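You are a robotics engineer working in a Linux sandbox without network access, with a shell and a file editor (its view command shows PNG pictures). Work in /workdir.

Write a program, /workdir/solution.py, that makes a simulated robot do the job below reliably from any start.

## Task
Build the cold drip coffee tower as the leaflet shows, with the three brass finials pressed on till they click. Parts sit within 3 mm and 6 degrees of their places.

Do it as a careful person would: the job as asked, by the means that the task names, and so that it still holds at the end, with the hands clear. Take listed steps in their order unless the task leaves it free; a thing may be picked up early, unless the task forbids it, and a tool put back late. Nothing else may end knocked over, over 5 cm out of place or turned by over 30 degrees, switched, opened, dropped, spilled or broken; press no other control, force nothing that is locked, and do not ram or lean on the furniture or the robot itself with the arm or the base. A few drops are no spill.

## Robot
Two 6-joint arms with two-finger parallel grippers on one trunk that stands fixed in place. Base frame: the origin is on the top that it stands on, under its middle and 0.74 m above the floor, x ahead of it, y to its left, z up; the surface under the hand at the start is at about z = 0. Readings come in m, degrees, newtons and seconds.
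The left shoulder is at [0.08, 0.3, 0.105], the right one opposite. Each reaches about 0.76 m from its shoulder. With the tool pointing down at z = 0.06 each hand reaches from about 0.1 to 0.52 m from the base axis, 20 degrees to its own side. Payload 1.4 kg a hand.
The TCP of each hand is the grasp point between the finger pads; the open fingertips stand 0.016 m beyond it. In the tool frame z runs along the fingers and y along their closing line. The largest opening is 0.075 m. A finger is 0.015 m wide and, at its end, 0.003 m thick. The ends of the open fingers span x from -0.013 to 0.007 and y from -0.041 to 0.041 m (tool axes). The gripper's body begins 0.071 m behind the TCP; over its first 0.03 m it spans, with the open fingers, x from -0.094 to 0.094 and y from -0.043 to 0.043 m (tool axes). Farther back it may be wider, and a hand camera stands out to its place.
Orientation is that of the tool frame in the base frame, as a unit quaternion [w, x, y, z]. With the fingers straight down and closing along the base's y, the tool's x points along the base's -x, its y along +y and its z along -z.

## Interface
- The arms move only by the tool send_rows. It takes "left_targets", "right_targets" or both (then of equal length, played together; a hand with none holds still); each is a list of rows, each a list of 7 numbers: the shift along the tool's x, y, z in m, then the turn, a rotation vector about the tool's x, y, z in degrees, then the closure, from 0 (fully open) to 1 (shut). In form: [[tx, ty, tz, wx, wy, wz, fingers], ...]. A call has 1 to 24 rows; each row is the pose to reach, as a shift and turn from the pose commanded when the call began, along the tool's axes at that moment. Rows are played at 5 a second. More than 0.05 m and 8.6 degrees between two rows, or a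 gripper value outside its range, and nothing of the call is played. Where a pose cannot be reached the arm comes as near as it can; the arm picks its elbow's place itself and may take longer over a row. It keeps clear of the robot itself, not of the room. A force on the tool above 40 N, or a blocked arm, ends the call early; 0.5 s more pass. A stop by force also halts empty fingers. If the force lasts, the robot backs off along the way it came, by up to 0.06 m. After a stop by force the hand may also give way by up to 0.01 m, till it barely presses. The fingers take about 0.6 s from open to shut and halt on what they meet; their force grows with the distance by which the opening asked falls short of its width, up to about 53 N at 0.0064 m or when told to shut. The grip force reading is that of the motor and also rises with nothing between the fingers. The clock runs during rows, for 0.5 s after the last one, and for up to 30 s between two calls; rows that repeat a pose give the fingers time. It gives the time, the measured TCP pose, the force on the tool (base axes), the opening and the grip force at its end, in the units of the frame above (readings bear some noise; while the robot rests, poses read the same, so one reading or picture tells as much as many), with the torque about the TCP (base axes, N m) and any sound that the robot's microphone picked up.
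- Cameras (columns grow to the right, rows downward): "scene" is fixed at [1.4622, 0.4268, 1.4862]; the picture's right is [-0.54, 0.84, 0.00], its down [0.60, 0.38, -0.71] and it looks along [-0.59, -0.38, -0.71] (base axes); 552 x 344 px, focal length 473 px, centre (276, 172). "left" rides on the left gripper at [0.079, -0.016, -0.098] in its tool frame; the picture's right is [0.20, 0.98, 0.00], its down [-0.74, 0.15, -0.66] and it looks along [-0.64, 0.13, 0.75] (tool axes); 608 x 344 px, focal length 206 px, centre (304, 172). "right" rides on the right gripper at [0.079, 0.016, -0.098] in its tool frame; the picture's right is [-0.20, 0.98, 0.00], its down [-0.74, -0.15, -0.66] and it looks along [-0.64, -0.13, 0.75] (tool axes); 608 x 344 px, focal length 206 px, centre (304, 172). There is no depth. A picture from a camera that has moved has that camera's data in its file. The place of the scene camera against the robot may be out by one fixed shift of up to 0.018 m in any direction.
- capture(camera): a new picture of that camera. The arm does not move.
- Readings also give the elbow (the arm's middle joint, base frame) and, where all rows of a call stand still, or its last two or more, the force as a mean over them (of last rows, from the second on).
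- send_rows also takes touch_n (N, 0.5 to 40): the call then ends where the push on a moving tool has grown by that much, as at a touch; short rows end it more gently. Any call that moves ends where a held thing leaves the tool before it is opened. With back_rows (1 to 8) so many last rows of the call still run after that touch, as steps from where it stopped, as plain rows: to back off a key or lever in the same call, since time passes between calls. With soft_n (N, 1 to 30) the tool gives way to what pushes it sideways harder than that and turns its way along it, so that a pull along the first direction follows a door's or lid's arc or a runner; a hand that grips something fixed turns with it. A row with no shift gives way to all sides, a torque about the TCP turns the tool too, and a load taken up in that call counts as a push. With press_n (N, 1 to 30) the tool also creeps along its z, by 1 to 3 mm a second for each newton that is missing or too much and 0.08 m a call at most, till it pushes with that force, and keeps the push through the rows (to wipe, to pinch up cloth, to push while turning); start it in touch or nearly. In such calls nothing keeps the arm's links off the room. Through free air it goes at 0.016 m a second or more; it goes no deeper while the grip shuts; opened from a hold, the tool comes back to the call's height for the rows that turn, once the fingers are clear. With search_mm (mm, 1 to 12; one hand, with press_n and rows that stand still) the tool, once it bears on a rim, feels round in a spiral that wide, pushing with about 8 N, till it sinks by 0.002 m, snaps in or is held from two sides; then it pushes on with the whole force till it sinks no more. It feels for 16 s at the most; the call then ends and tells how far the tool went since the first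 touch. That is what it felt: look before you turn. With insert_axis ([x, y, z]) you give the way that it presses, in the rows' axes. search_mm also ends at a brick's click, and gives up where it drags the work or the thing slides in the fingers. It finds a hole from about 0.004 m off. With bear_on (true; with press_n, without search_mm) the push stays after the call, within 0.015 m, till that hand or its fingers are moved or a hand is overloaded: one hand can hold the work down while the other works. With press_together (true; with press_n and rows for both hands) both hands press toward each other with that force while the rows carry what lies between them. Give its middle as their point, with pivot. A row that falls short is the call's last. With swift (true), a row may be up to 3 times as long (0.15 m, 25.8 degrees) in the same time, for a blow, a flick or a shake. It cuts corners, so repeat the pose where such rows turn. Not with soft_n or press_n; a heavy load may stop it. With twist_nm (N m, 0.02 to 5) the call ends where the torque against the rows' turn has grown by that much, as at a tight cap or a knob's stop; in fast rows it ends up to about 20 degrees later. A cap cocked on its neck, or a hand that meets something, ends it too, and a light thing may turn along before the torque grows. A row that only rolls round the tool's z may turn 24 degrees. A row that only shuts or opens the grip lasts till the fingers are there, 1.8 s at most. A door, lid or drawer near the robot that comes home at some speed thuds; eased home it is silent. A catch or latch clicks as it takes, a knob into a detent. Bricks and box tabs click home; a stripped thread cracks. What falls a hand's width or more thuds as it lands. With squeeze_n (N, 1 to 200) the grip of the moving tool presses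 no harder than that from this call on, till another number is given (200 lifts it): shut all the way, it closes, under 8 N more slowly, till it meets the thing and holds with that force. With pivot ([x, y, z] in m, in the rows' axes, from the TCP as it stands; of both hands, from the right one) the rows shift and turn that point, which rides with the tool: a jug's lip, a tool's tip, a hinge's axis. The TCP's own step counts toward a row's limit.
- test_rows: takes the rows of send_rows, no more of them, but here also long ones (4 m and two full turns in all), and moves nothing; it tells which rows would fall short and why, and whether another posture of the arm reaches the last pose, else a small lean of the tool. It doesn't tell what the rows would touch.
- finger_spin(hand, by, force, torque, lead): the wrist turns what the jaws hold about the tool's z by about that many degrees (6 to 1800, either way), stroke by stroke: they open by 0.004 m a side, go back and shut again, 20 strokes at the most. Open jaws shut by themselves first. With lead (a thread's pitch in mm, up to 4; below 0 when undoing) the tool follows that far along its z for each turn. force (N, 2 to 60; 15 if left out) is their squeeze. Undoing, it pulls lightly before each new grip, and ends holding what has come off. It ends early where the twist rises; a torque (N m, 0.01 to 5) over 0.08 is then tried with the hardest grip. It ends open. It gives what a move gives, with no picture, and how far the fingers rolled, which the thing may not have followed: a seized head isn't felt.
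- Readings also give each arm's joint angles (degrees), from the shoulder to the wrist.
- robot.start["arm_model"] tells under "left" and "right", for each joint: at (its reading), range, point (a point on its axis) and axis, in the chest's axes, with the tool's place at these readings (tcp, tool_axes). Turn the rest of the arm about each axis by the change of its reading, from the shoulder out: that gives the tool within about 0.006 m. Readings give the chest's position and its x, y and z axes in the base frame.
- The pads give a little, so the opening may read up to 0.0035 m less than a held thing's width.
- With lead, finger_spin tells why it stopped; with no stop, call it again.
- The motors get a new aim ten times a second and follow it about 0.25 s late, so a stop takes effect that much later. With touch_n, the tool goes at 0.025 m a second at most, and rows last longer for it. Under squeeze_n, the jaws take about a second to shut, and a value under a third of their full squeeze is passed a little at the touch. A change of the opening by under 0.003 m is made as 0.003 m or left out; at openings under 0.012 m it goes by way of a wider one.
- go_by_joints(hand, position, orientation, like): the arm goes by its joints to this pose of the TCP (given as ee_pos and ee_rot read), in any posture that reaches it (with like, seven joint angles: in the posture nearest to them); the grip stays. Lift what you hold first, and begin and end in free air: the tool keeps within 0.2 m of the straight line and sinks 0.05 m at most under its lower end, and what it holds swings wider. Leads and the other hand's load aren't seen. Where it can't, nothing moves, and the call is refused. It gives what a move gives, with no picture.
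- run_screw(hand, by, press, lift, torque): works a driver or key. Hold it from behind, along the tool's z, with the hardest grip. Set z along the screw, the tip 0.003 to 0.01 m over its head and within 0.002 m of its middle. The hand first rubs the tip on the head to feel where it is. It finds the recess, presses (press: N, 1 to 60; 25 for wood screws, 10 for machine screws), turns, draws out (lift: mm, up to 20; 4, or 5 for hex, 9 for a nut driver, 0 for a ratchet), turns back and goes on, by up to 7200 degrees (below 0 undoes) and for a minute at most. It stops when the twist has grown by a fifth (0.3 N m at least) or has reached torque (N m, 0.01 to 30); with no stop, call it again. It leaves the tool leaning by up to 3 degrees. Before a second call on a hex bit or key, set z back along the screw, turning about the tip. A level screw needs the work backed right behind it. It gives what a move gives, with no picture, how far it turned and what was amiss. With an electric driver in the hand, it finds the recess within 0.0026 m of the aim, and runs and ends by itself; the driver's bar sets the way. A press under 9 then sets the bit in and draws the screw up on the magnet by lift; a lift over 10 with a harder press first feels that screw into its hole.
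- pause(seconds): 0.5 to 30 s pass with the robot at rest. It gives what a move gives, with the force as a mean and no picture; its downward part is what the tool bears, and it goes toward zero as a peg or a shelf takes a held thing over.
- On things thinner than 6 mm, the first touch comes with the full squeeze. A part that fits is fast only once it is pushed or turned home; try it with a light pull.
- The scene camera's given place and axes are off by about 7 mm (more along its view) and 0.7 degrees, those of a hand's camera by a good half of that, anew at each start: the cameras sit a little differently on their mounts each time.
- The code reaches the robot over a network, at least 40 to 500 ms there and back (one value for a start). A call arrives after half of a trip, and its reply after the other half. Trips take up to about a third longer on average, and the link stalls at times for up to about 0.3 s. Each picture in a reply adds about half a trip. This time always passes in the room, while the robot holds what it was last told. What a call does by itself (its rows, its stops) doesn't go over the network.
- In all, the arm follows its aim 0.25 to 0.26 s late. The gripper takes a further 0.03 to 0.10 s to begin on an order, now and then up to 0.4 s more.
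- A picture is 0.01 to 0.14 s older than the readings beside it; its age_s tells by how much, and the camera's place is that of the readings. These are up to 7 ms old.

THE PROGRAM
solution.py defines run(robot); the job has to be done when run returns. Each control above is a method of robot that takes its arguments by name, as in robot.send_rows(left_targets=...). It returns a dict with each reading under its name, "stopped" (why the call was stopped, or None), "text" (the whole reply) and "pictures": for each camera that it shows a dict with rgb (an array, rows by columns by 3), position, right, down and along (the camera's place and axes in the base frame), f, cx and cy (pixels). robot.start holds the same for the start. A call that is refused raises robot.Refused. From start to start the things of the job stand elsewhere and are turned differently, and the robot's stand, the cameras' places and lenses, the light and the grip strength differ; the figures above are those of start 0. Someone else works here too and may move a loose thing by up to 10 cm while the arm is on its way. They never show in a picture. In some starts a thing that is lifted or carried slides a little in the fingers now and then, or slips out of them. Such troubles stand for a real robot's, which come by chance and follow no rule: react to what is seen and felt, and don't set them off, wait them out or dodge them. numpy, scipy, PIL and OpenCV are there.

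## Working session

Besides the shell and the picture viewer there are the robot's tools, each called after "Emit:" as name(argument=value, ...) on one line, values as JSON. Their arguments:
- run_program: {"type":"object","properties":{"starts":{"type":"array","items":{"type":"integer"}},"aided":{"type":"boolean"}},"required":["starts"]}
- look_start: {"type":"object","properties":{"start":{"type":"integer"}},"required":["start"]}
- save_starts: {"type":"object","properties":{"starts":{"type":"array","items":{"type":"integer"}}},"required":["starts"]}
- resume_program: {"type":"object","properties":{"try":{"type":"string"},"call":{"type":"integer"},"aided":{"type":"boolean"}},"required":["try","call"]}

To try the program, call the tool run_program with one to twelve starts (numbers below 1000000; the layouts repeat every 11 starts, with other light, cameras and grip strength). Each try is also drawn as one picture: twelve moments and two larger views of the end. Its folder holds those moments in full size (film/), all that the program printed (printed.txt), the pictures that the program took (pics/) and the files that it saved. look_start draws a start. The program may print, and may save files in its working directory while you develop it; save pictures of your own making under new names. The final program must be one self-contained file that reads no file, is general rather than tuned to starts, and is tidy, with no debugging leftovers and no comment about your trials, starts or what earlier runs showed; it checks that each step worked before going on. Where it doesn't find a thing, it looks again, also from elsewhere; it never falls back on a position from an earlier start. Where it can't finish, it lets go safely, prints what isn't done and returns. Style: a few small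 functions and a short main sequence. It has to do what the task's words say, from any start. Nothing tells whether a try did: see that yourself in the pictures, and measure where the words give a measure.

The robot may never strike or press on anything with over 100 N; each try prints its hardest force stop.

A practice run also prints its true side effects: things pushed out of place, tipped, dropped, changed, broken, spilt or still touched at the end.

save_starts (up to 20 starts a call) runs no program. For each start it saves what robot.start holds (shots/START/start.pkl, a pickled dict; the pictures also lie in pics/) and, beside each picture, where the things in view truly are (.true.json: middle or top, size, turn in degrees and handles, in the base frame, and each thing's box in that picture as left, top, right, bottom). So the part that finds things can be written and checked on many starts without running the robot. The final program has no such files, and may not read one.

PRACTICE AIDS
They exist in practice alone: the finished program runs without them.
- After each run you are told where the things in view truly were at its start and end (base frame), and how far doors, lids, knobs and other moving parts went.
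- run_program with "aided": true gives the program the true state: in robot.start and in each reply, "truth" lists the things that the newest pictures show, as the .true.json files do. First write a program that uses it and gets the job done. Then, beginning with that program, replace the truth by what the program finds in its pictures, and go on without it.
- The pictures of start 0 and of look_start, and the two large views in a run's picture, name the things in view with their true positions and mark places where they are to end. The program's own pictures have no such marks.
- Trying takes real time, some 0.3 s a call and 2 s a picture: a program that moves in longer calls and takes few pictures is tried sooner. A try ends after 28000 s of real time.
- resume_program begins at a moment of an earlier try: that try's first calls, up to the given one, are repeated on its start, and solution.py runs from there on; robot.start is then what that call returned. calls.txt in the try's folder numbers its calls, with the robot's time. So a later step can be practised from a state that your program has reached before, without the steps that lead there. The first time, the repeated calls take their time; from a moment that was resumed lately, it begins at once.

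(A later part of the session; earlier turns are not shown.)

```bash
cd /workdir; cat src/p2* src/p3*
```

```text
# ---------------------------------------------------------------- shapes

class Piece:
    """A convex solid of one material."""

    def __init__(self, material, points):
        hull = ConvexHull(points)
        self.material, self.facets, self.corners = material, hull.equations, points[hull.vertices]
        self.planes = self.facets[np.unique(self.facets.round(6), axis=0, return_index=True)[1]]
        self.triangles = points[hull.simplices]
        self.middle = (points.min(0) + points.max(0)) / 2
        self.radius = norm(points - self.middle, axis=1).max()
        self.thickness = max((-(self.corners @ self.planes[:, :3].T + self.planes[:, 3]).min(0)).min(), 0.002)
        facet, corner = np.nonzero(hull.neighbors > np.arange(len(self.facets))[:, None])
        self.sides = np.stack([facet, hull.neighbors[facet, corner]])
        self.ends = np.stack([points[hull.simplices[facet, (corner + k) % 3]] for k in (1, 2)])

    def outline(self, eye):
        """Ends of the edges that bound the piece as seen from the eye, and a point inside each."""
        facing = self.facets @ np.r_[eye, 1] > 0
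        start, end = self.ends[:, facing[self.sides[0]] != facing[self.sides[1]]]
        return start, end, self.corners.mean(0) + 0 * start

    def entry(self, eye, rays):
        """How far along each unit ray the piece is met; infinity where it is missed."""
        depth = np.full(len(rays), np.inf)
        along = rays @ (self.middle - eye)
        near = (along > -self.radius) & (norm(self.middle - eye) ** 2 - along ** 2 < self.radius ** 2)
        if near.any():
            rate = rays[near] @ self.planes[:, :3].T + 1e-12
            cut = -(self.planes @ np.r_[eye, 1]) / rate
            enter, leave = np.where(rate < 0, cut, 0).max(1), np.where(rate > 0, cut, np.inf).min(1)
            depth[near] = np.where((0 < enter) & (enter < leave), enter, np.inf)
        return depth

    def scatter(self, count):
        return (RANDOM.dirichlet(np.ones(3), (len(self.triangles), count // len(self.triangles) + 1))
                @ self.triangles).reshape(-1, 3)

    def distance(self, points):
        """Never more than the distance of each point from the piece; below zero inside."""
        return (points @ self.planes[:, :3].T + self.planes[:, 3]).max(-1)


class Rim:
    """The edge of a round hole in a top face, with the material outside it."""

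    def __init__(self, material, radius, z, x=0.0, y=0.0, thickness=0.006):
        self.material, self.thickness, self.middle = material, thickness, np.array([x, y, z])
        self.corners = ring(radius, z) + [x, y, 0]

    def outline(self, eye):
        start = self.corners if unit(eye - self.middle)[2] > 0.25 else self.corners[:0]
        return start, np.roll(start, 1, 0), 2 * start - self.middle


class Shape:
    """Convex pieces, the rims of their holes, and dots all over their surface."""

    def __init__(self, pieces, rims=(), spacing=0.008):
        self.pieces, self.rims = pieces, list(rims)
        self.corners = np.concatenate([piece.corners for piece in pieces])
        self.low, self.high = self.corners.min(0), self.corners.max(0)
        self.middle = (self.low + self.high) / 2
        self.radius = norm(self.corners - self.middle, axis=1).max()
        shares = np.linspace(0, 1, 30)[:, None, None]
        dots = [self.corners] + [(piece.ends[0] + shares * (piece.ends[1] - piece.ends[0])).reshape(-1, 3)
                                 for piece in pieces]
        dots = np.concatenate(dots + [piece.scatter(3000) for piece in pieces])
        self.dots = dots[np.unique((dots - self.low) // spacing, axis=0, return_index=True)[1]]

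    def box_distance(self, points):
        return norm(np.maximum(abs(points - self.middle) - (self.high - self.low) / 2, 0), axis=-1)

    def distance(self, points):
        """Never more than the distance of each point from the shape; rough beyond 0.03, below zero inside."""
        distance = self.box_distance(points)
        near = distance < 0.03
        if near.any():
            exact = np.min([piece.distance(points[near]) for piece in self.pieces], axis=0)
            distance[near] = np.where(distance[near] > 0, np.maximum(exact, distance[near]), exact)
        return distance


def ring(radius, z, sides=32):
    angles = np.arange(sides) * 2 * np.pi / sides
    return np.c_[radius * np.cos(angles), radius * np.sin(angles), np.full(sides, z)]


def lathe(material, *profile):
    """A turned piece from (radius, height) pairs in millimetres."""
    sides = 32 if max(radius for radius, _ in profile) > 12 else 20
    return Piece(material, np.concatenate([ring(radius, z, sides) for radius, z in profile]) * MM)


def block(material, *boxes):
    """The hull of boxes, each given as ranges of x, y and z in millimetres."""
    return Piece(material, np.array([c for box in boxes for c in itertools.product(*box)], float) * MM)


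def plate(corner, middle, *layers):
    """A rounded triangle with a hole in each corner and a wide one in the middle, in layers of material and heights."""
    arcs = [hole @ turn('z', angle) @ shift(x=corner) for hole in HOLES for angle in range(-60, 61, 24)]
    pieces = [Piece(material, np.array([[*arc[:2, 3], z] for arc in arcs for z in heights])) for material, *heights in layers]
    top = layers[-1][-1]
    return Shape(pieces, [Rim('walnut', 0.0058, top, *hole[:2, 3]) for hole in HOLES] + [Rim('walnut', middle, top)])


@functools.lru_cache(maxsize=None)
def jaws(opening):
    """Both fingers in the tool's frame."""
    pieces = []
    for side in (-1, 1):
        tip, neck, shoulder, root = [(x, side * (opening / 2 / MM + np.array(y)), (z,)) for x, y, z in FINGER]
        pieces += [block('hand', tip, neck), block('hand', neck, shoulder, root)]
    return Shape(pieces, spacing=0.007)


def limb(*balls):
    """The hull of balls, each given as x, y, z and radius in millimetres."""
    sphere = unit(np.array([c for c in itertools.product((-1, 0, 1), repeat=3) if any(c)], float))
    return Piece('hand', np.concatenate([np.array(ball[:3]) + ball[3] * sphere for ball in balls]) * MM)


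FINGER = [((-4.3, 6.3), (0, 3), 16), ((-22.7, 6.1), (0, 6.3), -6.5), ((-53, 6.3), (4.3, 22.9), -47.5),
          ((-72.2, 5), (4.5, 24.5), -54.4)]
HOLES = [turn('z', angle) @ shift(x=0.067) for angle in (0, 120, 240)]
SHAPES = {
    'base': plate(0.0277, 0.042, ('rubber', 0, 0.006), ('walnut', 0.006, 0.024)),
    'shelf': plate(0.0215, 0.0205, ('walnut', 0, 0.012)),
    'rack': Shape([block('oak', ((-99, 99), (-73, 73), (0, 22)))]),
    'leaflet': Shape([block('white', ((-1, 0), (-216, 216), (0,)), ((-141, -140), (-216, 216), (268,))),
                      block('faint', ((-195, -5), (-212, 212), (0,)), ((-144,), (-212, 212), (262,)))], spacing=0.03),
    'drip dish': Shape([lathe('faint', (40.5, 0), (40.5, 15.5)), lathe('steel', (40.5, 15.5), (40.5, 16))]),
    'carafe': Shape([lathe('glass', (31, 0), (35, 4.5), (35, 54.7), (22.7, 77.6)),
                     lathe('glass', (22.7, 77.6), (22.9, 88))]),
    'funnel': Shape([lathe('faint', (15.5, 0), (19, 8.2)), lathe('white', (26, 8.2), (26, 24))]),
    'pale post': Shape([lathe('brass', (5, 0), (5, 14)), lathe('oak', (9, 14), (9, 139)),
                        lathe('brass', (5, 139), (5, 162), (3, 165))]),
    'coffee cylinder': Shape([lathe('glass', (19.5, 0), (19.5, 20)), lathe('glass', (28, 20), (28, 95))]),
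    'filter': Shape([lathe('faint', (24.5, 0), (24.5, 4)), lathe('steel', (24.5, 4), (24.5, 4.5)),
                     lathe('faint', (2, 4.5), (2, 48.5)), lathe('black', (6, 48.5), (6, 62))]),
    'spreader': Shape([lathe('faint', (20, 0), (23, 5.6)), lathe('red', (28, 5.6), (28, 19))]),
    'dark post': Shape([lathe('ebony', (9, 0), (9, 115)), lathe('brass', (5, 115), (5, 134), (3, 137))]),
    'finial': Shape([lathe('brass', (9.7, 0), (10.5, 18), (9.4, 22), (5.5, 26), (2, 27.2))]),
    'globe': Shape([lathe('glass', (19.6, 0), (19.6, 16)),
                    lathe('glass', (22, 16), (32.5, 24), (38.9, 34), (41.5, 47.7), (40, 58), (36.1, 70), (24.2, 84.7)),
                    lathe('glass', (24.2, 84.7), (24.3, 98))]),
    'lid': Shape([lathe('black', (20, 0), (21.8, 2), (21.8, 6)), lathe('black', (27, 6), (27, 17))],
                 [Rim('black', 0.004, 0.017)]),
    'needle': Shape([lathe('steel', (0.5, 0), (2.9, 7), (2.9, 104)), lathe('brass', (9.6, 104), (9.6, 119), (5, 122))]),
}
# The right arm's links, each with the number of the frame that it rides on.
LINKS = [
    (1, Shape([limb((0, 0, 0, 50), (0, 0, 264, 50))], spacing=0.025)),
    (2, Shape([limb((0, 0, 0, 46), (-60, 0, 50, 40)), limb((-60, 0, 50, 40), (-60, 0, 245, 44))], spacing=0.02)),
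    (3, Shape([limb((0, 0, 0, 44), (-60, 0, 74, 44)), limb((-60, 0, 74, 40), (0, 0, 74, 40))], spacing=0.02)),
    (6, Shape([block('hand', ((-92, 4), (-62, 62), (-88, -56))), limb((-44, 0, -100, 34), (-44, 0, -170, 34))],
              spacing=0.012)),
    (6, Shape([limb((87, 18, -107, 21)), limb((87, 18, -112, 9), (-15, 0, -125, 12))], spacing=0.01)),
]
POLE = Shape([lathe('hand', (52, 0), (52, 65)), lathe('hand', (24, 65), (24, 900))], spacing=0.1)
STAND = Shape([block('hand', ((22, 102), (-402, -198), (0, 8))), limb((60, -300, 0, 52), (60, -300, 100, 56))],
              spacing=0.1)


# ---------------------------------------------------------------- what is believed

class Belief:
    """Mean and covariance of everything that is estimated. As a parent of things it stands for the room."""

    def __init__(self, size=250):
        self.mean, self.cov, self.used = np.zeros(size), np.zeros((size, size)), 0
        self.pose, self.jacobian = np.eye(4), np.zeros((6, size))

    def claim(self, sigma):
        slot = slice(self.used, self.used + len(sigma))
        self.used = slot.stop
        self.forget(slot, sigma)
        return slot

    def forget(self, slot, sigma, keep=0.0):
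        """Keeps a share of the entries' values and lets them relax toward the given spread."""
        keep = keep + np.zeros(len(sigma))
        self.mean[slot] *= keep
        self.cov[slot] *= keep[:, None]
        self.cov[:, slot] *= keep
        self.loosen(slot, sigma * np.sqrt(1 - keep ** 2))

    def loosen(self, slot, sigma):
        self.cov[slot, slot] += np.diag(np.square(sigma))


class Thing:
    """A rigid thing that rides on its parent, off by an estimated twist. It has no parent until it is found."""

    def __init__(self, belief, kind):
        self.belief, self.kind, self.shape = belief, kind, SHAPES.get(kind)
        self.slot, self.parent, self.built = belief.claim(np.zeros(6)), None, None

    def put(self, parent, pose, sigma, pivot=None):
        """Starts the estimate afresh. The spread is taken about the pivot, an upright frame by default."""
        pivot = shift(*pose[:3, 3]) if pivot is None else pivot
        self.parent, self.pivot, self.rest = parent, inv(parent.pose) @ pivot, inv(pivot) @ pose
        self.belief.forget(self.slot, sigma)

    def loosen(self, sigma):
        self.belief.loosen(self.slot, sigma)

    @property
    def known(self):
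        return self.parent.known if isinstance(self.parent, Thing) else self.parent is not None

    @property
    def anchor(self):
        return self.parent.pose @ self.pivot @ from_twist(self.belief.mean[self.slot])

    @property
    def pose(self):
        return self.anchor @ self.rest

    @property
    def jacobian(self):
        """The thing's twist about the origin for a change in each entry of the belief."""
        jacobian, axes = self.parent.jacobian.copy(), self.parent.pose @ self.pivot
        axes[:3, 3] = self.anchor[:3, 3]
        jacobian[:, self.slot] = adjoint(axes)
        return jacobian


class Mast:
    """The bearer of the fixed camera."""
    RANGE = 3.0

    def __init__(self, belief, picture):
        self.camera, self.lens, self.table_colour = Thing(belief, 'camera'), belief.claim([0.009, 1.0, 1.0]), None
        pose = np.r_[np.transpose([picture[key] for key in ('right', 'down', 'along', 'position')]), [[0, 0, 0, 1]]]
        self.camera.put(belief, pose, spread(11, 11, 0.5, 0.5))


class Arm:
    """An arm whose joints truly stand off their readings, by a fixed part, a sag and some play."""
    RANGE = 0.45  # up to here its camera is trusted in a search
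    OFFSET = np.array([0, -0.5, 1.0, 2.5, 0, 0])
    FIXED = np.r_[0.6, 0.8, 1.5, 1.5, 0.8, 1.0,  0, 0.1, 0.2, 0.5, 1.0, 0.1,  0, 0.3, 0, 0.1, 0.5, 0.3]
    PLAY = np.array([0.35, 0.3, 0.25, 0.3, 0.45, 0.45])
    MOUNT = shift(0.079, 0.016, -0.098) @ turn('z', 101.54) @ turn('x', -41.03)

    def __init__(self, belief, hand, reply):
        self.belief, self.hand, self.joints, self.cached = belief, hand, None, (None, None)
        self.errors = belief.claim(np.r_[self.FIXED, self.PLAY])
        self.stand = belief.claim(spread(9, 5, 0.6, 0))
        self.lens = belief.claim([0.009, 1.0, 1.0])
        self.camera, self.fingers = Thing(belief, 'camera'), Thing(belief, 'fingers')
        self.read(reply)
        self.camera.put(self, self.pose @ MIRROR[hand] @ self.MOUNT @ np.diag([MIRROR[hand][1, 1], 1, 1, 1]),
                        spread(3.5, 3.5, 0.4, 0.4))
        self.fingers.put(self, self.pose, np.zeros(6))
        self.command, self.closure, self.way = self.joints, 0.0, np.zeros(6)
        self.table_colour, self.load = None, None

    def read(self, reply):
        joints = np.array(reply[self.hand + '_joint angles'])[[0, 1, 3, 4, 5, 6]]
        if self.joints is not None:
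            travel = abs(joints - self.joints)
            self.belief.forget(slice(self.errors.stop - 6, self.errors.stop), self.PLAY,
                               np.exp(-travel / 8 - 0.06 * (travel.max() > 0.15)))
        self.reply, self.joints, self.opening = reply, joints, reply[self.hand + '_opening']
        self.terms, self.fingers.shape = self.error_terms(joints), jaws(round(self.opening, 4))

    def error_terms(self, joints):
        load = gravity_torques(self.hand, joints)
        return np.hstack([np.diag(term) for term in (np.ones(6), load, np.tanh(load / 0.1), np.ones(6))])

    def reading_for(self, joints):
        """What the joints will read when they truly stand at these angles."""
        terms = self.error_terms(joints - self.true_joints + self.joints)
        terms[:, -6:] *= np.exp(-abs(joints - self.true_joints) / 8)
        return joints - self.OFFSET - terms @ self.belief.mean[self.errors]

    @property
    def true_joints(self):
        return self.joints + self.OFFSET + self.terms @ self.belief.mean[self.errors]

    @property
    def base(self):
        return shift(0.005, 0, -0.002) @ turn('y', -0.6) @ from_twist(self.belief.mean[self.stand])

    def frames(self, joints):
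        base = self.base
        return [base @ frame for frame in forward(self.hand, joints)]

    def reach(self, tool):
        """True joint angles for a tool frame or a stack of them; NaN where there are none."""
        return inverse(self.hand, inv(self.base) @ tool)

    def headroom(self, joints):
        """How many degrees true postures keep from the joints' limits, and from the wrist's lock."""
        readings = joints - self.true_joints + self.joints
        return np.nan_to_num(np.minimum(readings - LIMITS[0], LIMITS[1] - readings).min(-1), nan=-90)

    def relieved(self, tools, pivots):
        """Tool frames, tipped up about pivot frames as far as the limit of the wrist's pitch demands."""
        for _ in range(5):
            joints = np.nan_to_num(self.reach(tools))
            excess = np.maximum((joints - self.true_joints + self.joints)[..., 3] + 2.5 - LIMITS[1, 3], 0)
            about = shift(*np.moveaxis(pivots[..., :3, 3], -1, 0)) @ turn('z', joints[..., 0] * MIRROR[self.hand][1, 1])
            tools = about @ turn('y', -0.55 * excess) @ inv(about) @ tools
        return tools

    @property
    def links(self):
        key = np.r_[self.true_joints, self.belief.mean[self.stand]].tobytes()
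        if key != self.cached[0]:
            self.cached = key, self.frames(self.true_joints)
        return self.cached[1]

    @property
    def pose(self):
        return self.links[-1]

    @property
    def jacobian(self):
        jacobian = self.belief.jacobian.copy()
        jacobian[:, self.errors] = np.radians(joint_twists(self.hand, self.links)) @ self.terms
        jacobian[:, self.stand] = np.eye(6)
        return jacobian

    def bodies(self, frames):
        return [(shape, frames[number] @ MIRROR[self.hand]) for number, shape in LINKS]

    def camera_at(self, tools):
        return tools @ inv(self.pose) @ self.camera.pose
```

```bash
cd /workdir; cat src/p4* src/p5*
```

```text
# ---------------------------------------------------------------- seeing

# Mean and spread of log(red / green), log(blue / green) and log(brightness), each against the table's.
COLOURS = {
    'faint': ((0, 0, 0), (0.04, 0.04, 0.35)),
    'walnut': ((0.38, -0.32, -0.3), (0.07, 0.09, 0.45)),
    'oak': ((0.33, -0.47, -0.25), (0.06, 0.09, 0.45)),
    'ebony': ((0.32, -0.32, -1.35), (0.09, 0.13, 0.35)),
    'brass': ((0.38, -1.05, -0.6), (0.13, 0.33, 0.65)),
    'red': ((0.9, -0.15, -0.5), (0.25, 0.15, 0.5)),
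    'white': ((0.12, -0.15, 0.25), (0.05, 0.06, 0.3)),
    'steel': ((0.10, -0.08, 0.0), (0.05, 0.06, 0.6)),
    'black': ((0.09, -0.06, -1.0), (0.07, 0.07, 0.55)),
    'rubber': ((0.04, 0.02, -1.4), (0.08, 0.08, 0.45)),
    'hand': ((0.11, -0.09, -1.1), (0.08, 0.08, 0.5)),
    'glass': ((-0.05, -0.07, -0.1), (0.06, 0.07, 0.35)),
}
MATERIALS = list(COLOURS)
SHADES, SHADE_SPREADS = np.array(list(COLOURS.values())).transpose(1, 0, 2)
GLASS, FAINT = MATERIALS.index('glass'), MATERIALS.index('faint')


def sample(image, pixels):
    """Interpolated values of an image at any array of (column, row) places."""
    flat = pixels.reshape(-1, 2).astype(np.float32)
    grid = np.pad(flat, ((0, -len(flat) % 512 + 512), (0, 0))).reshape(-1, 512, 2)
    values = cv2.remap(image, grid, None, cv2.INTER_LINEAR, borderMode=cv2.BORDER_REPLICATE)
    return values.reshape(-1, 3)[:len(flat)].reshape(pixels.shape[:-1] + (3,))


def unlikeness(colour, material):
    return np.square((colour - SHADES[material]) / SHADE_SPREADS[material]).sum(-1)


def likeness(colour, material):
    return 1 / (1 + (unlikeness(colour, material) / 6) ** 2)


def tint(colour):
    """Grows with each layer of glass in front of a colour; about 0 for the bare table."""
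    return 0.21 - np.hypot(colour[..., 0] + 0.12, colour[..., 1] + 0.17)


def support(inner, outer, material):
    """From 0 to 1, how well two colours pass for a material's edge and whatever lies beyond it."""
    step = np.square((inner - outer) / [0.06, 0.06, 0.15]).sum(-1)
    step = np.where(material == GLASS, np.square(np.maximum(tint(inner) - tint(outer), 0) / 0.02), step)
    return step / (1 + step) * np.where(material == GLASS, 1, likeness(inner, material))


class View:
    """A picture from a hand's camera. It holds while the arms stand, or are recalled, as they were then."""

    def __init__(self, scene, arm, picture):
        self.scene, self.arm, self.belief, self.picture = scene, arm, scene.belief, picture
        self.rgb = cv2.GaussianBlur(picture['rgb'].astype(np.float32), (0, 0), 0.7)
        self.readings = {each: each.reply for each in scene.arms.values()}
        self.size = np.array(self.rgb.shape[1::-1])
        if arm.table_colour is None:
            arm.table_colour = self.table_colour()
        logs = np.log((self.rgb + 8) / (arm.table_colour + 8)).astype(np.float32)
        self.colour = np.dstack([logs[..., 0] - logs[..., 1], logs[..., 2] - logs[..., 1], logs.mean(-1)])

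    def recall(self):
        for arm, reply in self.readings.items():
            arm.read(reply)
        return self

    def table_colour(self):
        pixels, depth = self.project(np.mgrid[0.1:0.5:0.01, -0.6:0.4:0.01, 0:1].reshape(3, -1).T)
        rgb = sample(self.rgb, pixels[self.within(pixels, depth)])
        return np.median(rgb[(rgb[:, 2] > 1.08 * rgb[:, 0]) & (rgb[:, 2] > 70)], axis=0)

    @property
    def lens(self):
        zoom, *off = self.belief.mean[self.arm.lens]
        return self.picture['f'] * (1 + zoom), np.array([self.picture['cx'], self.picture['cy']]) - 0.5 + off

    def project(self, points):
        focal, centre = self.lens
        local = carry(inv(self.arm.camera.pose), points)
        return centre + focal * local[..., :2] / np.maximum(local[..., 2:], 1e-3), local[..., 2]

    def within(self, pixels, depth, border=4):
        return (depth > 0.02) & ((pixels > border) & (pixels < self.size - 1 - border)).all(-1)

    def hits(self, pixels, solids):
        """For each piece that some pixel's ray meets: its owner, the piece and the distances."""
        (focal, centre), camera = self.lens, self.arm.camera.pose
        rays = unit(np.c_[(pixels - centre) / focal, np.ones(len(pixels))])
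        for owner, shape, pose in solids:
            seen_from = inv(pose) @ camera
            eye, local = seen_from[:3, 3], rays @ seen_from[:3, :3].T
            if (local @ (shape.middle - eye)).max() ** 2 > norm(shape.middle - eye) ** 2 - shape.radius ** 2:
                for piece in shape.pieces:
                    yield owner, piece, piece.entry(eye, local)

    def contour(self, thing, spacing=3.5):
        """Points on the thing's visible outline: place, pixel, outward normal, material, room inside."""
        pose, camera, focal = thing.pose, self.arm.camera.pose, self.lens[0]
        eye, found = (inv(pose) @ camera)[:3, 3], []
        for number, part in enumerate(thing.shape.pieces + thing.shape.rims):
            start, end, inside = part.outline(eye)
            lengths = focal * norm(unit(start - eye) - unit(end - eye), axis=1)
            places = np.arange(spacing / 2, lengths.sum(), spacing)
            edge = np.searchsorted(lengths.cumsum(), places)
            points = end[edge] + (start - end)[edge] * ((lengths.cumsum()[edge] - places) / lengths[edge])[:, None]
            normals = np.cross(start - eye, end - eye)[edge]
            normals *= np.sign((normals * (eye - inside[edge])).sum(1, keepdims=True))
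            found.append(np.c_[points, normals, np.tile([MATERIALS.index(part.material), part.thickness, number],
                                                        (len(edge), 1))])
        found = np.concatenate(found)
        points = carry(pose, found[:, :3])
        pixels, depth = self.project(points)
        normals = unit((found[:, 3:6] @ pose[:3, :3].T @ camera[:3, :3])[:, :2])
        material, room = found[:, 6].astype(int), found[:, 7] * focal / np.maximum(depth, 0.02) / 2
        keep = self.within(pixels, depth) & (material != FAINT)
        if keep.any():
            keep[keep] = self.unhidden(thing, found[keep, 8], material[keep], pixels[keep], normals[keep],
                                       norm(points[keep] - camera[:3, 3], axis=1))
        return points[keep], pixels[keep], normals[keep], material[keep], room[keep]

    def unhidden(self, thing, number, material, pixels, normals, distance):
        """Leaves out what is covered, and edges that have their own material beyond them."""
        probes = np.concatenate([pixels + step * normals for step in (0, -3, 3)])
        keep, on_rim = np.ones(len(pixels), bool), number >= len(thing.shape.pieces)
        for owner, piece, depth in self.hits(probes, self.scene.solids()):
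            at, inside, beyond = depth.reshape(3, -1)
            own = owner is thing and number == thing.shape.pieces.index(piece)
            blends = (material == MATERIALS.index(piece.material)) & ~on_rim & np.isfinite(beyond)
            covers = (at < distance - 0.0007) | (np.minimum(inside, beyond) < distance - 0.012)
            keep &= own | ~(blends | covers & (piece.material != 'glass' or (material == GLASS) & (owner is not thing)))
        return keep

    def unknowns(self, thing):
        """Independent ways, one standard deviation each, in which the belief may be wrong about this sight."""
        apart = adjoint(inv(thing.anchor)) @ (thing.jacobian - self.arm.camera.jacobian)
        effect = np.r_[apart * np.r_[1, 1, 1, 0.1, 0.1, 0.1][:, None], np.eye(len(self.belief.mean))[self.arm.lens] * MM]
        variance, axes = np.linalg.eigh(effect @ self.belief.cov @ effect.T)
        keep = variance > 1e-13
        return self.belief.cov @ effect.T @ axes[:, keep] / np.sqrt(variance[keep])

    def motion(self, thing, points, ways):
        """How far each point's pixel moves for each of the ways."""
        camera, focal = self.arm.camera.pose, self.lens[0]
        twists = adjoint(inv(camera)) @ (thing.jacobian - self.arm.camera.jacobian) @ ways
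        local = carry(inv(camera), points)
        speed = twists[:3] + np.cross(twists[3:].T, local[:, None]).transpose(0, 2, 1)
        slope, lens = (local[:, :2] / local[:, 2:])[..., None], ways[self.arm.lens]
        return focal * ((speed[:, :2] - slope * speed[:, 2:]) / local[:, 2:, None] + slope * lens[0]) + lens[1:]

    def backing(self, pixels, normals, material, room, reach):
        inner = sample(self.colour, pixels - np.clip(room, 0.5, reach)[:, None] * normals)
        return support(inner, sample(self.colour, pixels + reach * normals), material)

    def rough_fit(self, thing, ways):
        """Searches the ways by random trials of shrinking spread for the best backed outline."""
        points, pixels, normals, material, room = self.contour(thing)
        pick = RANDOM.permutation(len(points))[:110]
        motion = self.motion(thing, points[pick], ways)
        variance, axes = np.linalg.eigh(np.einsum('nik,nil->kl', motion, motion) / len(pick))
        scale, axes = np.sqrt(variance[variance > 0.4]), axes[:, variance > 0.4]
        if not len(scale):
            return np.zeros(ways.shape[1])
        count = int(np.clip(60 * np.prod(1 + scale / 2), 150, 5000))
        trials = RANDOM.normal(size=(count, len(scale))) * RANDOM.uniform(0.5, 1.7, (count, 1))
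        for reach in [np.clip(scale.max() * share, 2, 6) for share in (0.5, 0.35, 0.2)] + [2, 1.5]:
            moved = pixels[pick] + (motion @ axes @ trials.T).transpose(2, 0, 1)
            backing = self.backing(moved, normals[pick], material[pick], room[pick], reach).mean(1)
            best = trials[np.argsort(np.square(trials).sum(1) / 2 - backing * min(len(points), 150) * 0.7)[:25]]
            jitter = RANDOM.normal(size=(300, len(scale))) * np.minimum(reach * 0.35 / scale, 0.5)
            trials = np.r_[best, np.tile(best, (12, 1)) + jitter]
        return axes @ best[0]

    def edges(self, pixels, normals, material, room, reach):
        """Offset of the likeliest edge along each normal, to a fraction of a pixel, and its backing."""
        steps = np.arange(-reach, reach + 0.01, 0.5)
        line = pixels + steps[:, None, None] * normals
        backing = self.backing(line, normals, material, room, 2)
        contrast = sample(self.rgb, line - np.clip(room, 0.5, 2)[:, None] * normals) - sample(self.rgb, line + 2 * normals)
        slope = ((sample(self.rgb, line - normals / 2) - sample(self.rgb, line + normals / 2)) * unit(contrast)).sum(-1)
        best = (backing * np.sqrt(np.maximum(slope, 0)) * np.exp(-0.3 * (steps[:, None] / reach) ** 2)).argmax(0)
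        each, near = np.arange(len(best)), np.arange(-1.5, 1.51, 0.25)
        line = pixels + (steps[best] + near[:, None])[..., None] * normals
        slope = ((sample(self.rgb, line - normals / 2) - sample(self.rgb, line + normals / 2))
                 * contrast[best, each]).sum(-1)
        slope = np.maximum(slope - 0.5 * slope.max(0), 0) + 1e-9
        return steps[best] + near @ slope / slope.sum(0), backing[best, each]

    def fit(self, thing, need=0.45, learn=True):
        """Fits the thing's outline and returns the share of it that was found, or None if it is out of sight.

        The belief takes the result only if that share is as high as needed.
        """
        if len(self.contour(thing)[0]) < 10:
            return None
        belief, prior, ways = self.belief, self.belief.mean.copy(), self.unknowns(thing)
        state, share = np.r_[self.rough_fit(thing, ways), 0], 0.0
        for reach, width in ((3, 1.2), (2, 0.7), (1.5, 0.5)):
            belief.mean = prior + ways @ state[:-1]
            points, pixels, normals, material, room = self.contour(thing)
            if len(points) < 10:
                belief.mean = prior
                return 0.0
            offset, backing = self.edges(pixels, normals, material, room, reach)
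            rows = np.c_[np.einsum('ni,nik->nk', normals, self.motion(thing, points, ways)), np.full(len(points), 0.25)]
            wanted = offset + rows[:, :-1] @ state[:-1]
            for _ in range(4):
                miss = wanted - rows @ state
                weight = backing ** 2 / (1 + (miss / width) ** 2) / (0.35 ** 2 * (1 + len(points) / 30))
                certainty = np.eye(len(state)) + rows.T @ (rows * weight[:, None])
                state = np.linalg.solve(certainty, rows.T @ (weight * wanted))
            share = np.mean((abs(wanted - rows @ state) < 0.8) & (backing > 0.35))
        belief.mean = prior
        if share >= need and learn:
            belief.mean = prior + ways @ state[:-1]
            belief.cov -= ways @ (np.eye(len(state)) - inv(certainty))[:-1, :-1] @ ways.T
        return share


# ---------------------------------------------------------------- planning

KEEP_OUT = 0.032  # the arms refuse to come closer than this to the robot's other parts
LEVER = np.array([7, 7, 6, 4, 3, 2]) * MM  # about how far a degree of each joint moves the hand


class Scene:
    def __init__(self, robot):
        self.robot, self.belief, self.things = robot, Belief(), []
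        self.arms = {hand: Arm(self.belief, hand, robot.start) for hand in MIRROR}
        self.mast, self.clicks = Mast(self.belief, robot.start['pictures']['scene']), 0
        self.safe_height = 0.27  # above all that may stand where it is not believed to

    def add(self, kind):
        self.things.append(Thing(self.belief, kind))
        return self.things[-1]

    def solids(self):
        """Owner, shape and pose of all that is known to stand in the room."""
        solids = [(thing, thing.shape, thing.pose) for thing in self.things if thing.known]
        for arm in self.arms.values():
            solids += [(arm, shape, pose) for shape, pose in arm.bodies(arm.links) + [(STAND, MIRROR[arm.hand])]]
            solids.append((arm.fingers, arm.fingers.shape, arm.pose))
        return solids + [(None, POLE, np.eye(4))]


class Space:
    """The room as one arm meets it. What its tool carries may come as close as it likes to the things touched."""

    def __init__(self, scene, arm, touched=(), carried=None, expected=()):
        held = [(thing.shape, inv(arm.pose) @ thing.pose) for thing in (arm.fingers, arm.load) if thing]
        self.arm, self.carried, self.safe_height = arm, carried or held, scene.safe_height
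        solids = [solid for solid in scene.solids() if solid[0] not in (arm, arm.fingers, arm.load or arm)]
        solids += [(None, shape, pose) for shape, pose in expected]
        self.owners, self.touched = [owner for owner, _, _ in solids], touched
        self.obstacles = [(shape, inv(pose), KEEP_OUT * (owner not in scene.things)) for owner, shape, pose in solids]
        self.balls = np.array([[*carry(pose, shape.middle[None])[0], shape.radius + KEEP_OUT] for _, shape, pose in solids])
        self.untouched = np.array([owner not in touched for owner in self.owners])

    def gaps(self, joints):
        """For a stack of postures: the gap to the nearest thing (0.03 at most), and that to the table."""
        frames = self.arm.frames(joints)
        bodies = self.arm.bodies(frames) + [(shape, frames[6] @ grip) for shape, grip in self.carried]
        own = [(STAND, MIRROR[self.arm.hand], 0), (bodies[0][0], inv(bodies[0][1]), 0)]
        gap, height = np.full(len(joints), 0.03), np.full(len(joints), np.inf)
        for number, (shape, pose) in enumerate(bodies):
            middle = carry(pose, shape.middle[None])
            near = (norm(middle - self.balls[:, :3], axis=2) < self.balls[:, 3] + shape.radius + 0.03).any(0)
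            near &= self.untouched | (number < len(LINKS))
            for solid, into, margin in [*itertools.compress(self.obstacles, near), *own * (number > 1)]:
                close = solid.box_distance(carry(into, middle)[:, 0]) < shape.radius + gap + margin
                if close.any():
                    distance = solid.distance(carry((into @ pose)[close], shape.dots)).min(1)
                    gap[close] = np.minimum(gap[close], distance - margin)
            if number > 0:
                height = np.minimum(height, carry(pose, shape.corners)[..., 2].min(1))
        return gap, height

    def ease(self, tools):
        """How easily rows of tool frames are reached: 1 or more is ample, below 0 is impossible."""
        joints = self.arm.reach(tools)
        ease = self.arm.headroom(joints).min(1) / 3
        wrist = (tools @ inv(FLANGE))[..., :2, 3] - (MIRROR[self.arm.hand] @ JOINTS[0][1])[:2, 3]
        ease = np.minimum(ease, (norm(wrist, axis=-1).min(1) - 0.02) / 0.06)
        if (ease > 0).any():
            gap, height = self.gaps(joints[ease > 0].reshape(-1, 6))
            least = np.minimum(gap, np.where(height > 0.001, np.inf, height - 0.001)).reshape(-1, tools.shape[1]).min(1)
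            ease[ease > 0] = np.minimum(ease[ease > 0], least / 0.015)
        return np.minimum(ease, 1) + 0.1 * np.minimum(ease, 2)

    def open_view(self, eye, target, spare, unless=()):
        """Whether nothing but the things named stands between the eye and what lies within spare of the target."""
        line = np.linspace(eye, target + unit(eye - target) * spare, 40)
        near = (norm(line[:, None] - self.balls[:, :3], axis=2) < self.balls[:, 3]).any(0)
        near &= [owner not in unless for owner in self.owners]
        return all(solid.distance(carry(into, line)).min() > 0.004
                   for solid, into, _ in itertools.compress(self.obstacles, near))


def off_centre(cameras, target):
    """How far a point lies from the part of the picture that the fingers leave free; 1 is that part's border."""
    right, down, ahead = np.einsum('ni,nij->jn', unit(target - cameras[:, :3, 3]), cameras[:, :3, :3])
    return np.hypot(right / 0.75, (down + 0.33) / 0.28) + 9 * (ahead < 0)


def between(start, end, step):
    return np.linspace(start, end, 2 + int(norm((end - start) * LEVER) / step))


def route(space, start, goal):
    """Postures to pass through, well clear of things and, away from the ends, above all loose parts."""
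    ends = np.array([start, goal])
    (end_gaps, end_heights), end_places = space.gaps(ends), space.arm.frames(ends)[6][:, :2, 3]

    def free_part(line):
        gap, height = space.gaps(line)
        away = norm((line[:, None] - ends) * LEVER, axis=2)
        aside = norm(space.arm.frames(line)[6][:, None, :2, 3] - end_places, axis=2)
        free = ((gap > np.minimum(0.027 * care, (end_gaps + 0.2 * care * away).min(1) - 0.001))
                & (height > np.minimum(space.safe_height, (end_heights + 0.7 * care * aside).min(1) - 0.003)))
        return line[:len(line) if free.all() else free.argmin()]

    def passable(first, last):
        line = between(first, last, 0.015)
        return len(free_part(line[1::4])) == len(line[1::4]) and len(free_part(line)) == len(line)

    for care in (1, 0.6, 0.3):
        path = [start, goal] if passable(start, goal) else grow_trees(free_part, ends)
        if path:
            break
    else:
        raise Unreachable('no free way for the arm')
    for _ in range(40 * (len(path) > 2)):
        first, last = np.sort(RANDOM.choice(len(path) - 1, 2, replace=len(path) < 3))
        cut = [path[i] + (path[i + 1] - path[i]) * np.clip(RANDOM.uniform(-0.4, 1.4), 0, 1) for i in (first, last)]
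        if first < last and passable(*cut):
            path = path[:first + 1] + cut + path[last + 1:]
            path = path[:1] + [joints for before, joints in zip(path, path[1:]) if norm(joints - before) > 1e-6]
    return path


def grow_trees(free_part, ends):
    """Grows a random tree from each end until the two meet; each node is the path that leads to it."""
    low = np.maximum(ends.min(0) - [35, 50, 60, 40, 25, 25], LIMITS[0] + 8)
    high = np.minimum(ends.max(0) + [35, 15, 25, 30, 25, 25], LIMITS[1] - 5)
    trees = [[[ends[0]]], [[ends[1]]]]
    for attempt in range(250):
        aim = RANDOM.uniform(low, high)
        for side, length in ((attempt % 2, 12), (1 - attempt % 2, None)):
            nearest = min(trees[side], key=lambda path: norm((path[-1] - aim) * LEVER))
            line = between(nearest[-1], aim, 0.015)[1:]
            reached = free_part(line[:length])
            if not len(reached):
                break
            trees[side].append(nearest + [reached[-1]])
            if length is None and len(reached) == len(line):
                return trees[0][-1] + trees[1][-1][-2::-1]
            aim = reached[-1]
    return None


def viewpoint(space, target, distance, slope, across=None, spare=0.05, unless=()):
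    """A posture from which the camera sees the target from about that far and at about that slope.

    The line of sight is square to the direction across, if one is given.
    """
    arm, found = space.arm, []
    low, high = np.array([[-120, -70, 25, -70, 28, -105], [150 if arm.hand == 'right' else 105, 70, 155, 84, 152, 105]])

    def seeing(joints):
        tools = arm.frames(joints)[6]
        cameras = arm.camera_at(tools)
        sight, astray = target - cameras[:, :3, 3], off_centre(cameras, target)
        cost = (2 * abs(np.log(norm(sight, axis=1) / distance)) + astray ** 2
                + abs(np.degrees(np.arcsin(-unit(sight)[:, 2])) - slope) / 25
                + 0.6 * norm((joints - arm.true_joints) * LEVER, axis=1))
        if across is not None:
            cost += 1.5 * (unit(sight[:, :2]) @ unit(across[:2])) ** 2
        order = np.argsort(cost)
        order = order[((astray < 0.9) & (np.minimum(tools[:, 2, 3], cameras[:, 2, 3] - 0.02) > space.safe_height))[order]]
        for first in range(0, min(len(order), 900), 60):
            gap, height = space.gaps(joints[order[first:first + 60]])
            for index in order[first:first + 60][(gap >= 0.025) & (height > space.safe_height)]:
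                if space.open_view(cameras[index, :3, 3], target, spare, unless):
                    yield joints[index]

    for scatter in (None, 14, 9, 5):
        trials = RANDOM.choice(found, 4000) + RANDOM.normal(0, scatter, (4000, 6)) if found else RANDOM.uniform(low, high, (30000, 6))
        found = list(itertools.islice(seeing(np.clip([*found, *trials], low, high)), 12))
    if not found:
        raise Unreachable('no place to look from')
    return found[0]
```

```bash
cd /workdir; cat src/p6* src/p7*
```

```text
# ---------------------------------------------------------------- moving

BACKLASH = np.array([0.2, 0.2, 0.25, 0.3, 0.2, 0.2])  # command that friction swallows when a joint reverses
FULL_OPENING = 0.075


def send(scene, arm, commands, **options):
    """Plays a list of joint commands as rows."""
    for first in range(0, len(commands), 24):
        batch, origin = np.array(commands[first:first + 24]), inv(forward(arm.hand, arm.command)[6])
        twists = [to_twist(origin @ tool) for tool in forward(arm.hand, batch)[6]]
        rows = [[*twist[:3].tolist(), *np.degrees(twist[3:]).tolist(), arm.closure] for twist in twists]
        reply = scene.robot.send_rows(**{arm.hand + '_targets': rows}, **options)
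        for step in np.diff([arm.command, *batch], axis=0):
            arm.way = np.where(abs(step) > 0.02, np.sign(step), arm.way)
        for each in scene.arms.values():
            each.read(reply)
        arm.command = arm.joints if reply['stopped'] else batch[-1]
        scene.clicks += any(sound in str(reply.get('heard')) for sound in ('snap', 'click'))
        if reply['stopped']:
            raise (Slipped if arm.load and arm.opening < 0.5 * arm.width else Trouble)(reply['stopped'])
    return reply


def travel(scene, arm, goal):
    """Takes the arm to a posture by a free way, slowly near both ends."""
    path = route(Space(scene, arm), arm.true_joints, goal)
    fine = np.concatenate([between(start, end, 0.002)[1:] for start, end in zip(path, path[1:])])
    tools = forward(arm.hand, fine)[6]
    spin = np.degrees(Rotation.from_matrix((inv(tools[:-1]) @ tools[1:])[:, :3, :3]).magnitude())
    step = np.r_[0, np.maximum.reduce([norm(np.diff(tools[:, :3, 3], axis=0), axis=1), spin * 0.006,
                                       abs(np.diff(fine, axis=0)).max(1) * 0.004])]
    pace = np.minimum(0.01 + 0.3 * np.minimum(step.cumsum(), step.sum() - step.cumsum()), 0.036)
    rows = np.flatnonzero(np.diff(np.floor((step / pace).cumsum())))
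    lag = arm.command - arm.joints - arm.way * BACKLASH / 2
    send(scene, arm, [arm.reading_for(fine[row]) + lag * (1 - row / len(fine)) for row in [*rows, len(fine) - 1]])


def glide(scene, arm, tool, pace=0.008):
    """Moves the tool straight to a frame near by, allowing for the joints' friction."""
    twist = to_twist(inv(arm.pose) @ tool)
    count = 1 + int(max(norm(twist[:3]), 0.15 * norm(twist[3:])) / pace)
    line = arm.reach(np.array([arm.pose @ from_twist(twist * (row + 1) / count) for row in range(count)]))
    if np.isnan(line).any() or abs(np.diff([arm.true_joints, *line], axis=0)).max() > 25:
        raise Unreachable('out of reach')
    change = line - arm.true_joints
    reverses = (abs(change[-1]) > 0.12) & (np.sign(change[-1]) != arm.way)
    commands = arm.command + change + reverses * np.sign(change[-1]) * BACKLASH
    return send(scene, arm, np.clip(commands, LIMITS[0] + 0.1, LIMITS[1] - 0.1))


def settle(scene, arm, thing, goal, within, pace=0.008):
    """Glides until the fingers, or the thing that they hold, are believed to stand in the goal frame."""
    for _ in range(3):
        hold = inv(thing.pose) @ arm.pose
        tool = arm.relieved(goal @ hold, goal)
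        if apart(thing.pose, tool @ inv(hold)) < within:
            break
        glide(scene, arm, tool, pace)


def yielding(arm, joints, point, force):
    """How many degrees each soft joint gives as the tool presses on a point with this force."""
    return np.r_[force, np.cross(point, force)] @ joint_twists(arm.hand, arm.frames(joints)) / STIFFNESS


def push(scene, arm, point, force):
    """Sets the command so far beyond the readings that the tool presses on a point with this force."""
    command = np.clip(arm.joints + yielding(arm, arm.true_joints, point, force), LIMITS[0] + 0.1, LIMITS[1] - 0.1)
    return send(scene, arm, np.linspace(arm.command, command, 3 + int(abs(command - arm.command).max() / 2))[1:])


def apart(frame, goal):
    off = inv(goal) @ frame
    return max(norm(off[:3, 3] * [1, 1, 0.7]), 0.04 * norm(to_twist(off)[3:]))


def set_jaws(scene, arm, opening, **options):
    arm.closure = float(np.clip(1 - opening / FULL_OPENING, 0, 1))
    send(scene, arm, [arm.command] * 2, **options)


def look(scene, arm):
    return View(scene, arm, scene.robot.capture(camera=arm.hand)['pictures'][arm.hand])


# ---------------------------------------------------------------- finding

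# What stands in the rack, and where.
STOCK = [(kind, shift(x, y, z)) for kind, y, z in (('dark post', 0, 0.022), ('pale post', 0.05, 0.008), ('finial', -0.05, 0.022))
         for x in (-0.026, 0.024, 0.074)] + [('needle', shift(-0.074, 0, 0.004))]
SYMMETRY = {'base': 120, 'shelf': 120, 'rack': 360, 'leaflet': 360}  # all others are round
INVENTORY = [['base', 'shelf', 'shelf'], ['rack', 'leaflet'], ['drip dish', 'funnel', 'filter', 'spreader', 'lid'],
             ['carafe', 'coffee cylinder', 'globe']]
TABLE = (-0.2, -0.85), (0.58, 0.3)
SPOTS = {'right': [(0.28, -0.28, 0), (0.3, -0.45, 0), (0.22, -0.62, 0), (0.05, -0.55, 0), (-0.05, -0.6, 0.12),
                   (0.18, -0.35, 0), (0.36, -0.1, 0), (0.2, -0.05, 0), (0, -0.17, 0)],
         'left': [(0.36, 0.1, 0), (0.3, -0.1, 0), (0.14, 0.08, 0)]}
PARKED = {'right': np.array([-20, -25, 65, 80, 90, 0]), 'left': np.array([30, -25, 65, 75, 90, 0])}


def spins(kind):
    return turn('z', np.arange(0, 360, SYMMETRY.get(kind, 15)))


@functools.lru_cache(maxsize=None)
def sketch(kind):
    """Points on a thing and on the table round it, their materials, and which of them are on the thing."""
    points, materials = [], []
    for name, offset, count in [(kind, np.eye(4), 50)] + [(name, offset, 4) for name, offset in STOCK if kind == 'rack']:
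        shape = SHAPES[name]
        nearest = [shape.pieces[number].material
                   for number in np.argmin([piece.distance(shape.dots) for piece in shape.pieces], axis=0)]
        chosen = RANDOM.choice(np.flatnonzero(np.array(nearest) != 'faint'), count)
        points += [*carry(offset, shape.dots[chosen] * 0.9 + shape.middle * 0.1)]
        materials += [MATERIALS.index(nearest[number]) for number in chosen]
    foot, around = SHAPES[kind].corners * [1, 1, 0], ring(1, 0, 24)
    sides = ConvexHull(foot[:, :2]).equations
    middle = SHAPES[kind].middle * [1, 1, 0] if kind == 'leaflet' else np.zeros(3)
    reach = (0.012 - sides[:, :2] @ middle[:2] - sides[:, 2]) / np.maximum(around[:, :2] @ sides[:, :2].T, 1e-6)
    materials += [np.bincount(materials).argmax()] * len(around)
    return np.r_[points, middle + around * reach.min(1)[:, None]], np.array(materials), np.arange(len(materials)) < len(points)


def heat(view, kinds, poses):
    """For each kind and each of its poses: the likeness summed on the thing and round it, and the points counted."""
    grid = np.mgrid[4:view.size[0]:8, 4:view.size[1]:8].T
    covered = np.any([np.isfinite(depth) for _, _, depth in view.hits(grid.reshape(-1, 2), view.scene.solids())], axis=0)
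    covered = cv2.dilate(covered.reshape(grid.shape[:2]).astype(np.uint8), np.ones((2, 2))) > 0
    maps = np.array([likeness(view.colour, material) * (1 - likeness(view.colour, FAINT) ** 2)
                     for material in range(len(MATERIALS))])
    maps[GLASS] = np.clip(tint(view.colour) / 0.07, 0, 1)
    for kind in kinds:
        points, materials, inside = sketch(kind)
        sums, near = np.zeros((len(poses[kind]), 2, 2)), view.within(*view.project(poses[kind][:, :3, 3]), border=-40)
        shares = np.c_[inside / inside.sum(), ~inside / (~inside).sum()]
        for some in np.array_split(np.flatnonzero(near), 1 + near.sum() // 1000):
            pixels, depth = view.project(carry(poses[kind][some], points))
            column, row = np.moveaxis(np.clip(pixels, 0, view.size - 1).astype(int), -1, 0)
            weight = (view.within(pixels, depth) & ~covered[row // 8, column // 8]) / (1 + (depth / view.arm.RANGE) ** 4)
            sums[some] = np.stack([(maps[materials, row, column] * weight) @ shares, weight @ shares], axis=1)
        yield sums


def guesses(views, kinds, low, high):
    """For each kind, the few upright poses within a rectangle that look most like it."""
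    poses = {}
    for kind in kinds:
        step = 0.003 + 0.07 * SHAPES[kind].radius
        x, y, angle = np.mgrid[low[0]:high[0]:step, low[1]:high[1]:step, 0:SYMMETRY.get(kind, 1):15].reshape(3, -1)
        poses[kind] = shift(x, y) @ turn('z', angle)
    totals = [0] * len(kinds)
    for view in views:
        totals = [total + sums for total, sums in zip(totals, heat(view.recall(), kinds, poses))]
    for kind, sums in zip(kinds, totals):
        score = (sums[:, 0] / (sums[:, 1] + [0.25, 0.05])) @ [1, -1]
        for _ in range(4):
            best = poses[kind][score.argmax()]
            if score.max() > 0.12:
                yield kind, best
            score[norm(poses[kind][:, :2, 3] - best[:2, 3], axis=1) < 0.6 * SHAPES[kind].radius] = 0


def weigh(scene, views, thing, pose):
    """Puts a thing near a pose and fits it to all views; returns the share of its outline that they bear out."""
    rough = thing.kind in SYMMETRY
    thing.put(scene.belief, pose, spread(10 if rough else 5, 0, 0, 6 * rough))
    lengths = np.array([len(view.recall().contour(thing)[0]) for view in views])
    best = np.argsort(-lengths)[:4]
    shares = [views[number].recall().fit(thing, need=0.4) or 0 for number in best]
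    return shares @ lengths[best] / (lengths[best].sum() + 10)


def find(scene, views, things, low, high):
    """Seeks things that stand on the table within a rectangle; those that are not found stay without a parent."""
    belief, trials = scene.belief, []
    for kind, pose in list(guesses(views, list({thing.kind: 0 for thing in things}), low, high)):
        thing, before = next(thing for thing in things if thing.kind == kind), (belief.mean.copy(), belief.cov.copy())
        trials.append((weigh(scene, views, thing, pose), kind, thing.pose))
        thing.parent, (belief.mean, belief.cov) = None, before
    say('find', ' '.join(f'{kind[:4]}:{share:.2f}@{pose[0,3]:.2f},{pose[1,3]:.2f}' for share, kind, pose in trials if share > 0.35))
    for share, kind, pose in sorted(trials, key=lambda trial: -trial[0]):
        thing = next((thing for thing in things if thing.kind == kind and not thing.parent), None)
        taken = any(other.shape.distance(carry(inv(other.pose) @ pose, np.array([[0, 0, 0.01]])))[0] < 0.01
                    for other in scene.things if other.known)
        if thing and share > 0.42 and not taken:
            weigh(scene, views, thing, pose)
    for view in views:
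        view.recall()
        for thing in things:
            if thing.parent:
                view.fit(thing, need=0.6)


def look_at(scene, arm, spots, distance, slope):
    """A picture of each spot that the arm can get a view of; spots above the table are seen more from the side."""
    views = []
    for spot in np.array(spots, float):
        try:
            travel(scene, arm, viewpoint(Space(scene, arm), spot, distance, slope - 200 * spot[2]))
            views.append(look(scene, arm))
        except Unreachable:
            continue
    return views


def sweep(scene, slope):
    """Pictures of the whole table from above."""
    views = []
    for hand, spots in SPOTS.items():
        views += look_at(scene, scene.arms[hand], spots, 0.4, slope)
        travel(scene, scene.arms[hand], PARKED[hand])
    return views


def survey(scene):
    """Finds everything on the table, the large and plain things first, and looks again for what is missing."""
    for hand, arm in scene.arms.items():
        View(scene, arm, scene.robot.start['pictures'][hand]).fit(arm.fingers)
    groups, views = [[scene.add(kind) for kind in kinds] for kinds in INVENTORY], []
    (base, *_), (rack, _) = groups[:2]
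    stock = [(scene.add(kind), offset) for kind, offset in STOCK]
    for slope in (70, 58, 80):
        views += sweep(scene, slope)
        for group in groups * 2:
            if not all(thing.parent for thing in group):
                find(scene, views, [thing for thing in group if not thing.parent], *TABLE)
            for thing, offset in stock:
                if rack.parent and not thing.parent:
                    thing.put(rack, rack.pose @ offset, spread(1.5, 1, 1, 0))
        say('survey', [thing.kind for thing in scene.things if not thing.parent], [(thing.kind, thing.pose[:2, 3].round(3), round(np.degrees(to_twist(thing.pose)[5]))) for thing in groups[1] if thing.parent])
        if all(thing.parent for thing in scene.things):
            break
    base.built, scene.safe_height = 'base', 0.115
    set_jaws(scene, scene.arms['left'], 0.012)


def relocate(scene, thing):
    """Finds a thing again that is not where it was: first round about there, then anywhere on the table."""
    arm, old = scene.arms['right'], thing.pose
    spot, thing.parent = old[:3, 3] * [1, 1, 0], None
    views = look_at(scene, arm, spot + ring(0.05, 0, 3), 0.3, 65)
    find(scene, views, [thing], spot[:2] - 0.13, spot[:2] + 0.13)
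    if not thing.parent:
        find(scene, views + sweep(scene, 70), [thing], *TABLE)
    if not thing.parent:
        raise Trouble(f'the {thing.kind} is not to be found')
    thing.rest = thing.rest @ min(spins(thing.kind), key=lambda spin: norm(to_twist(inv(old) @ thing.pose @ spin)[3:]))
```

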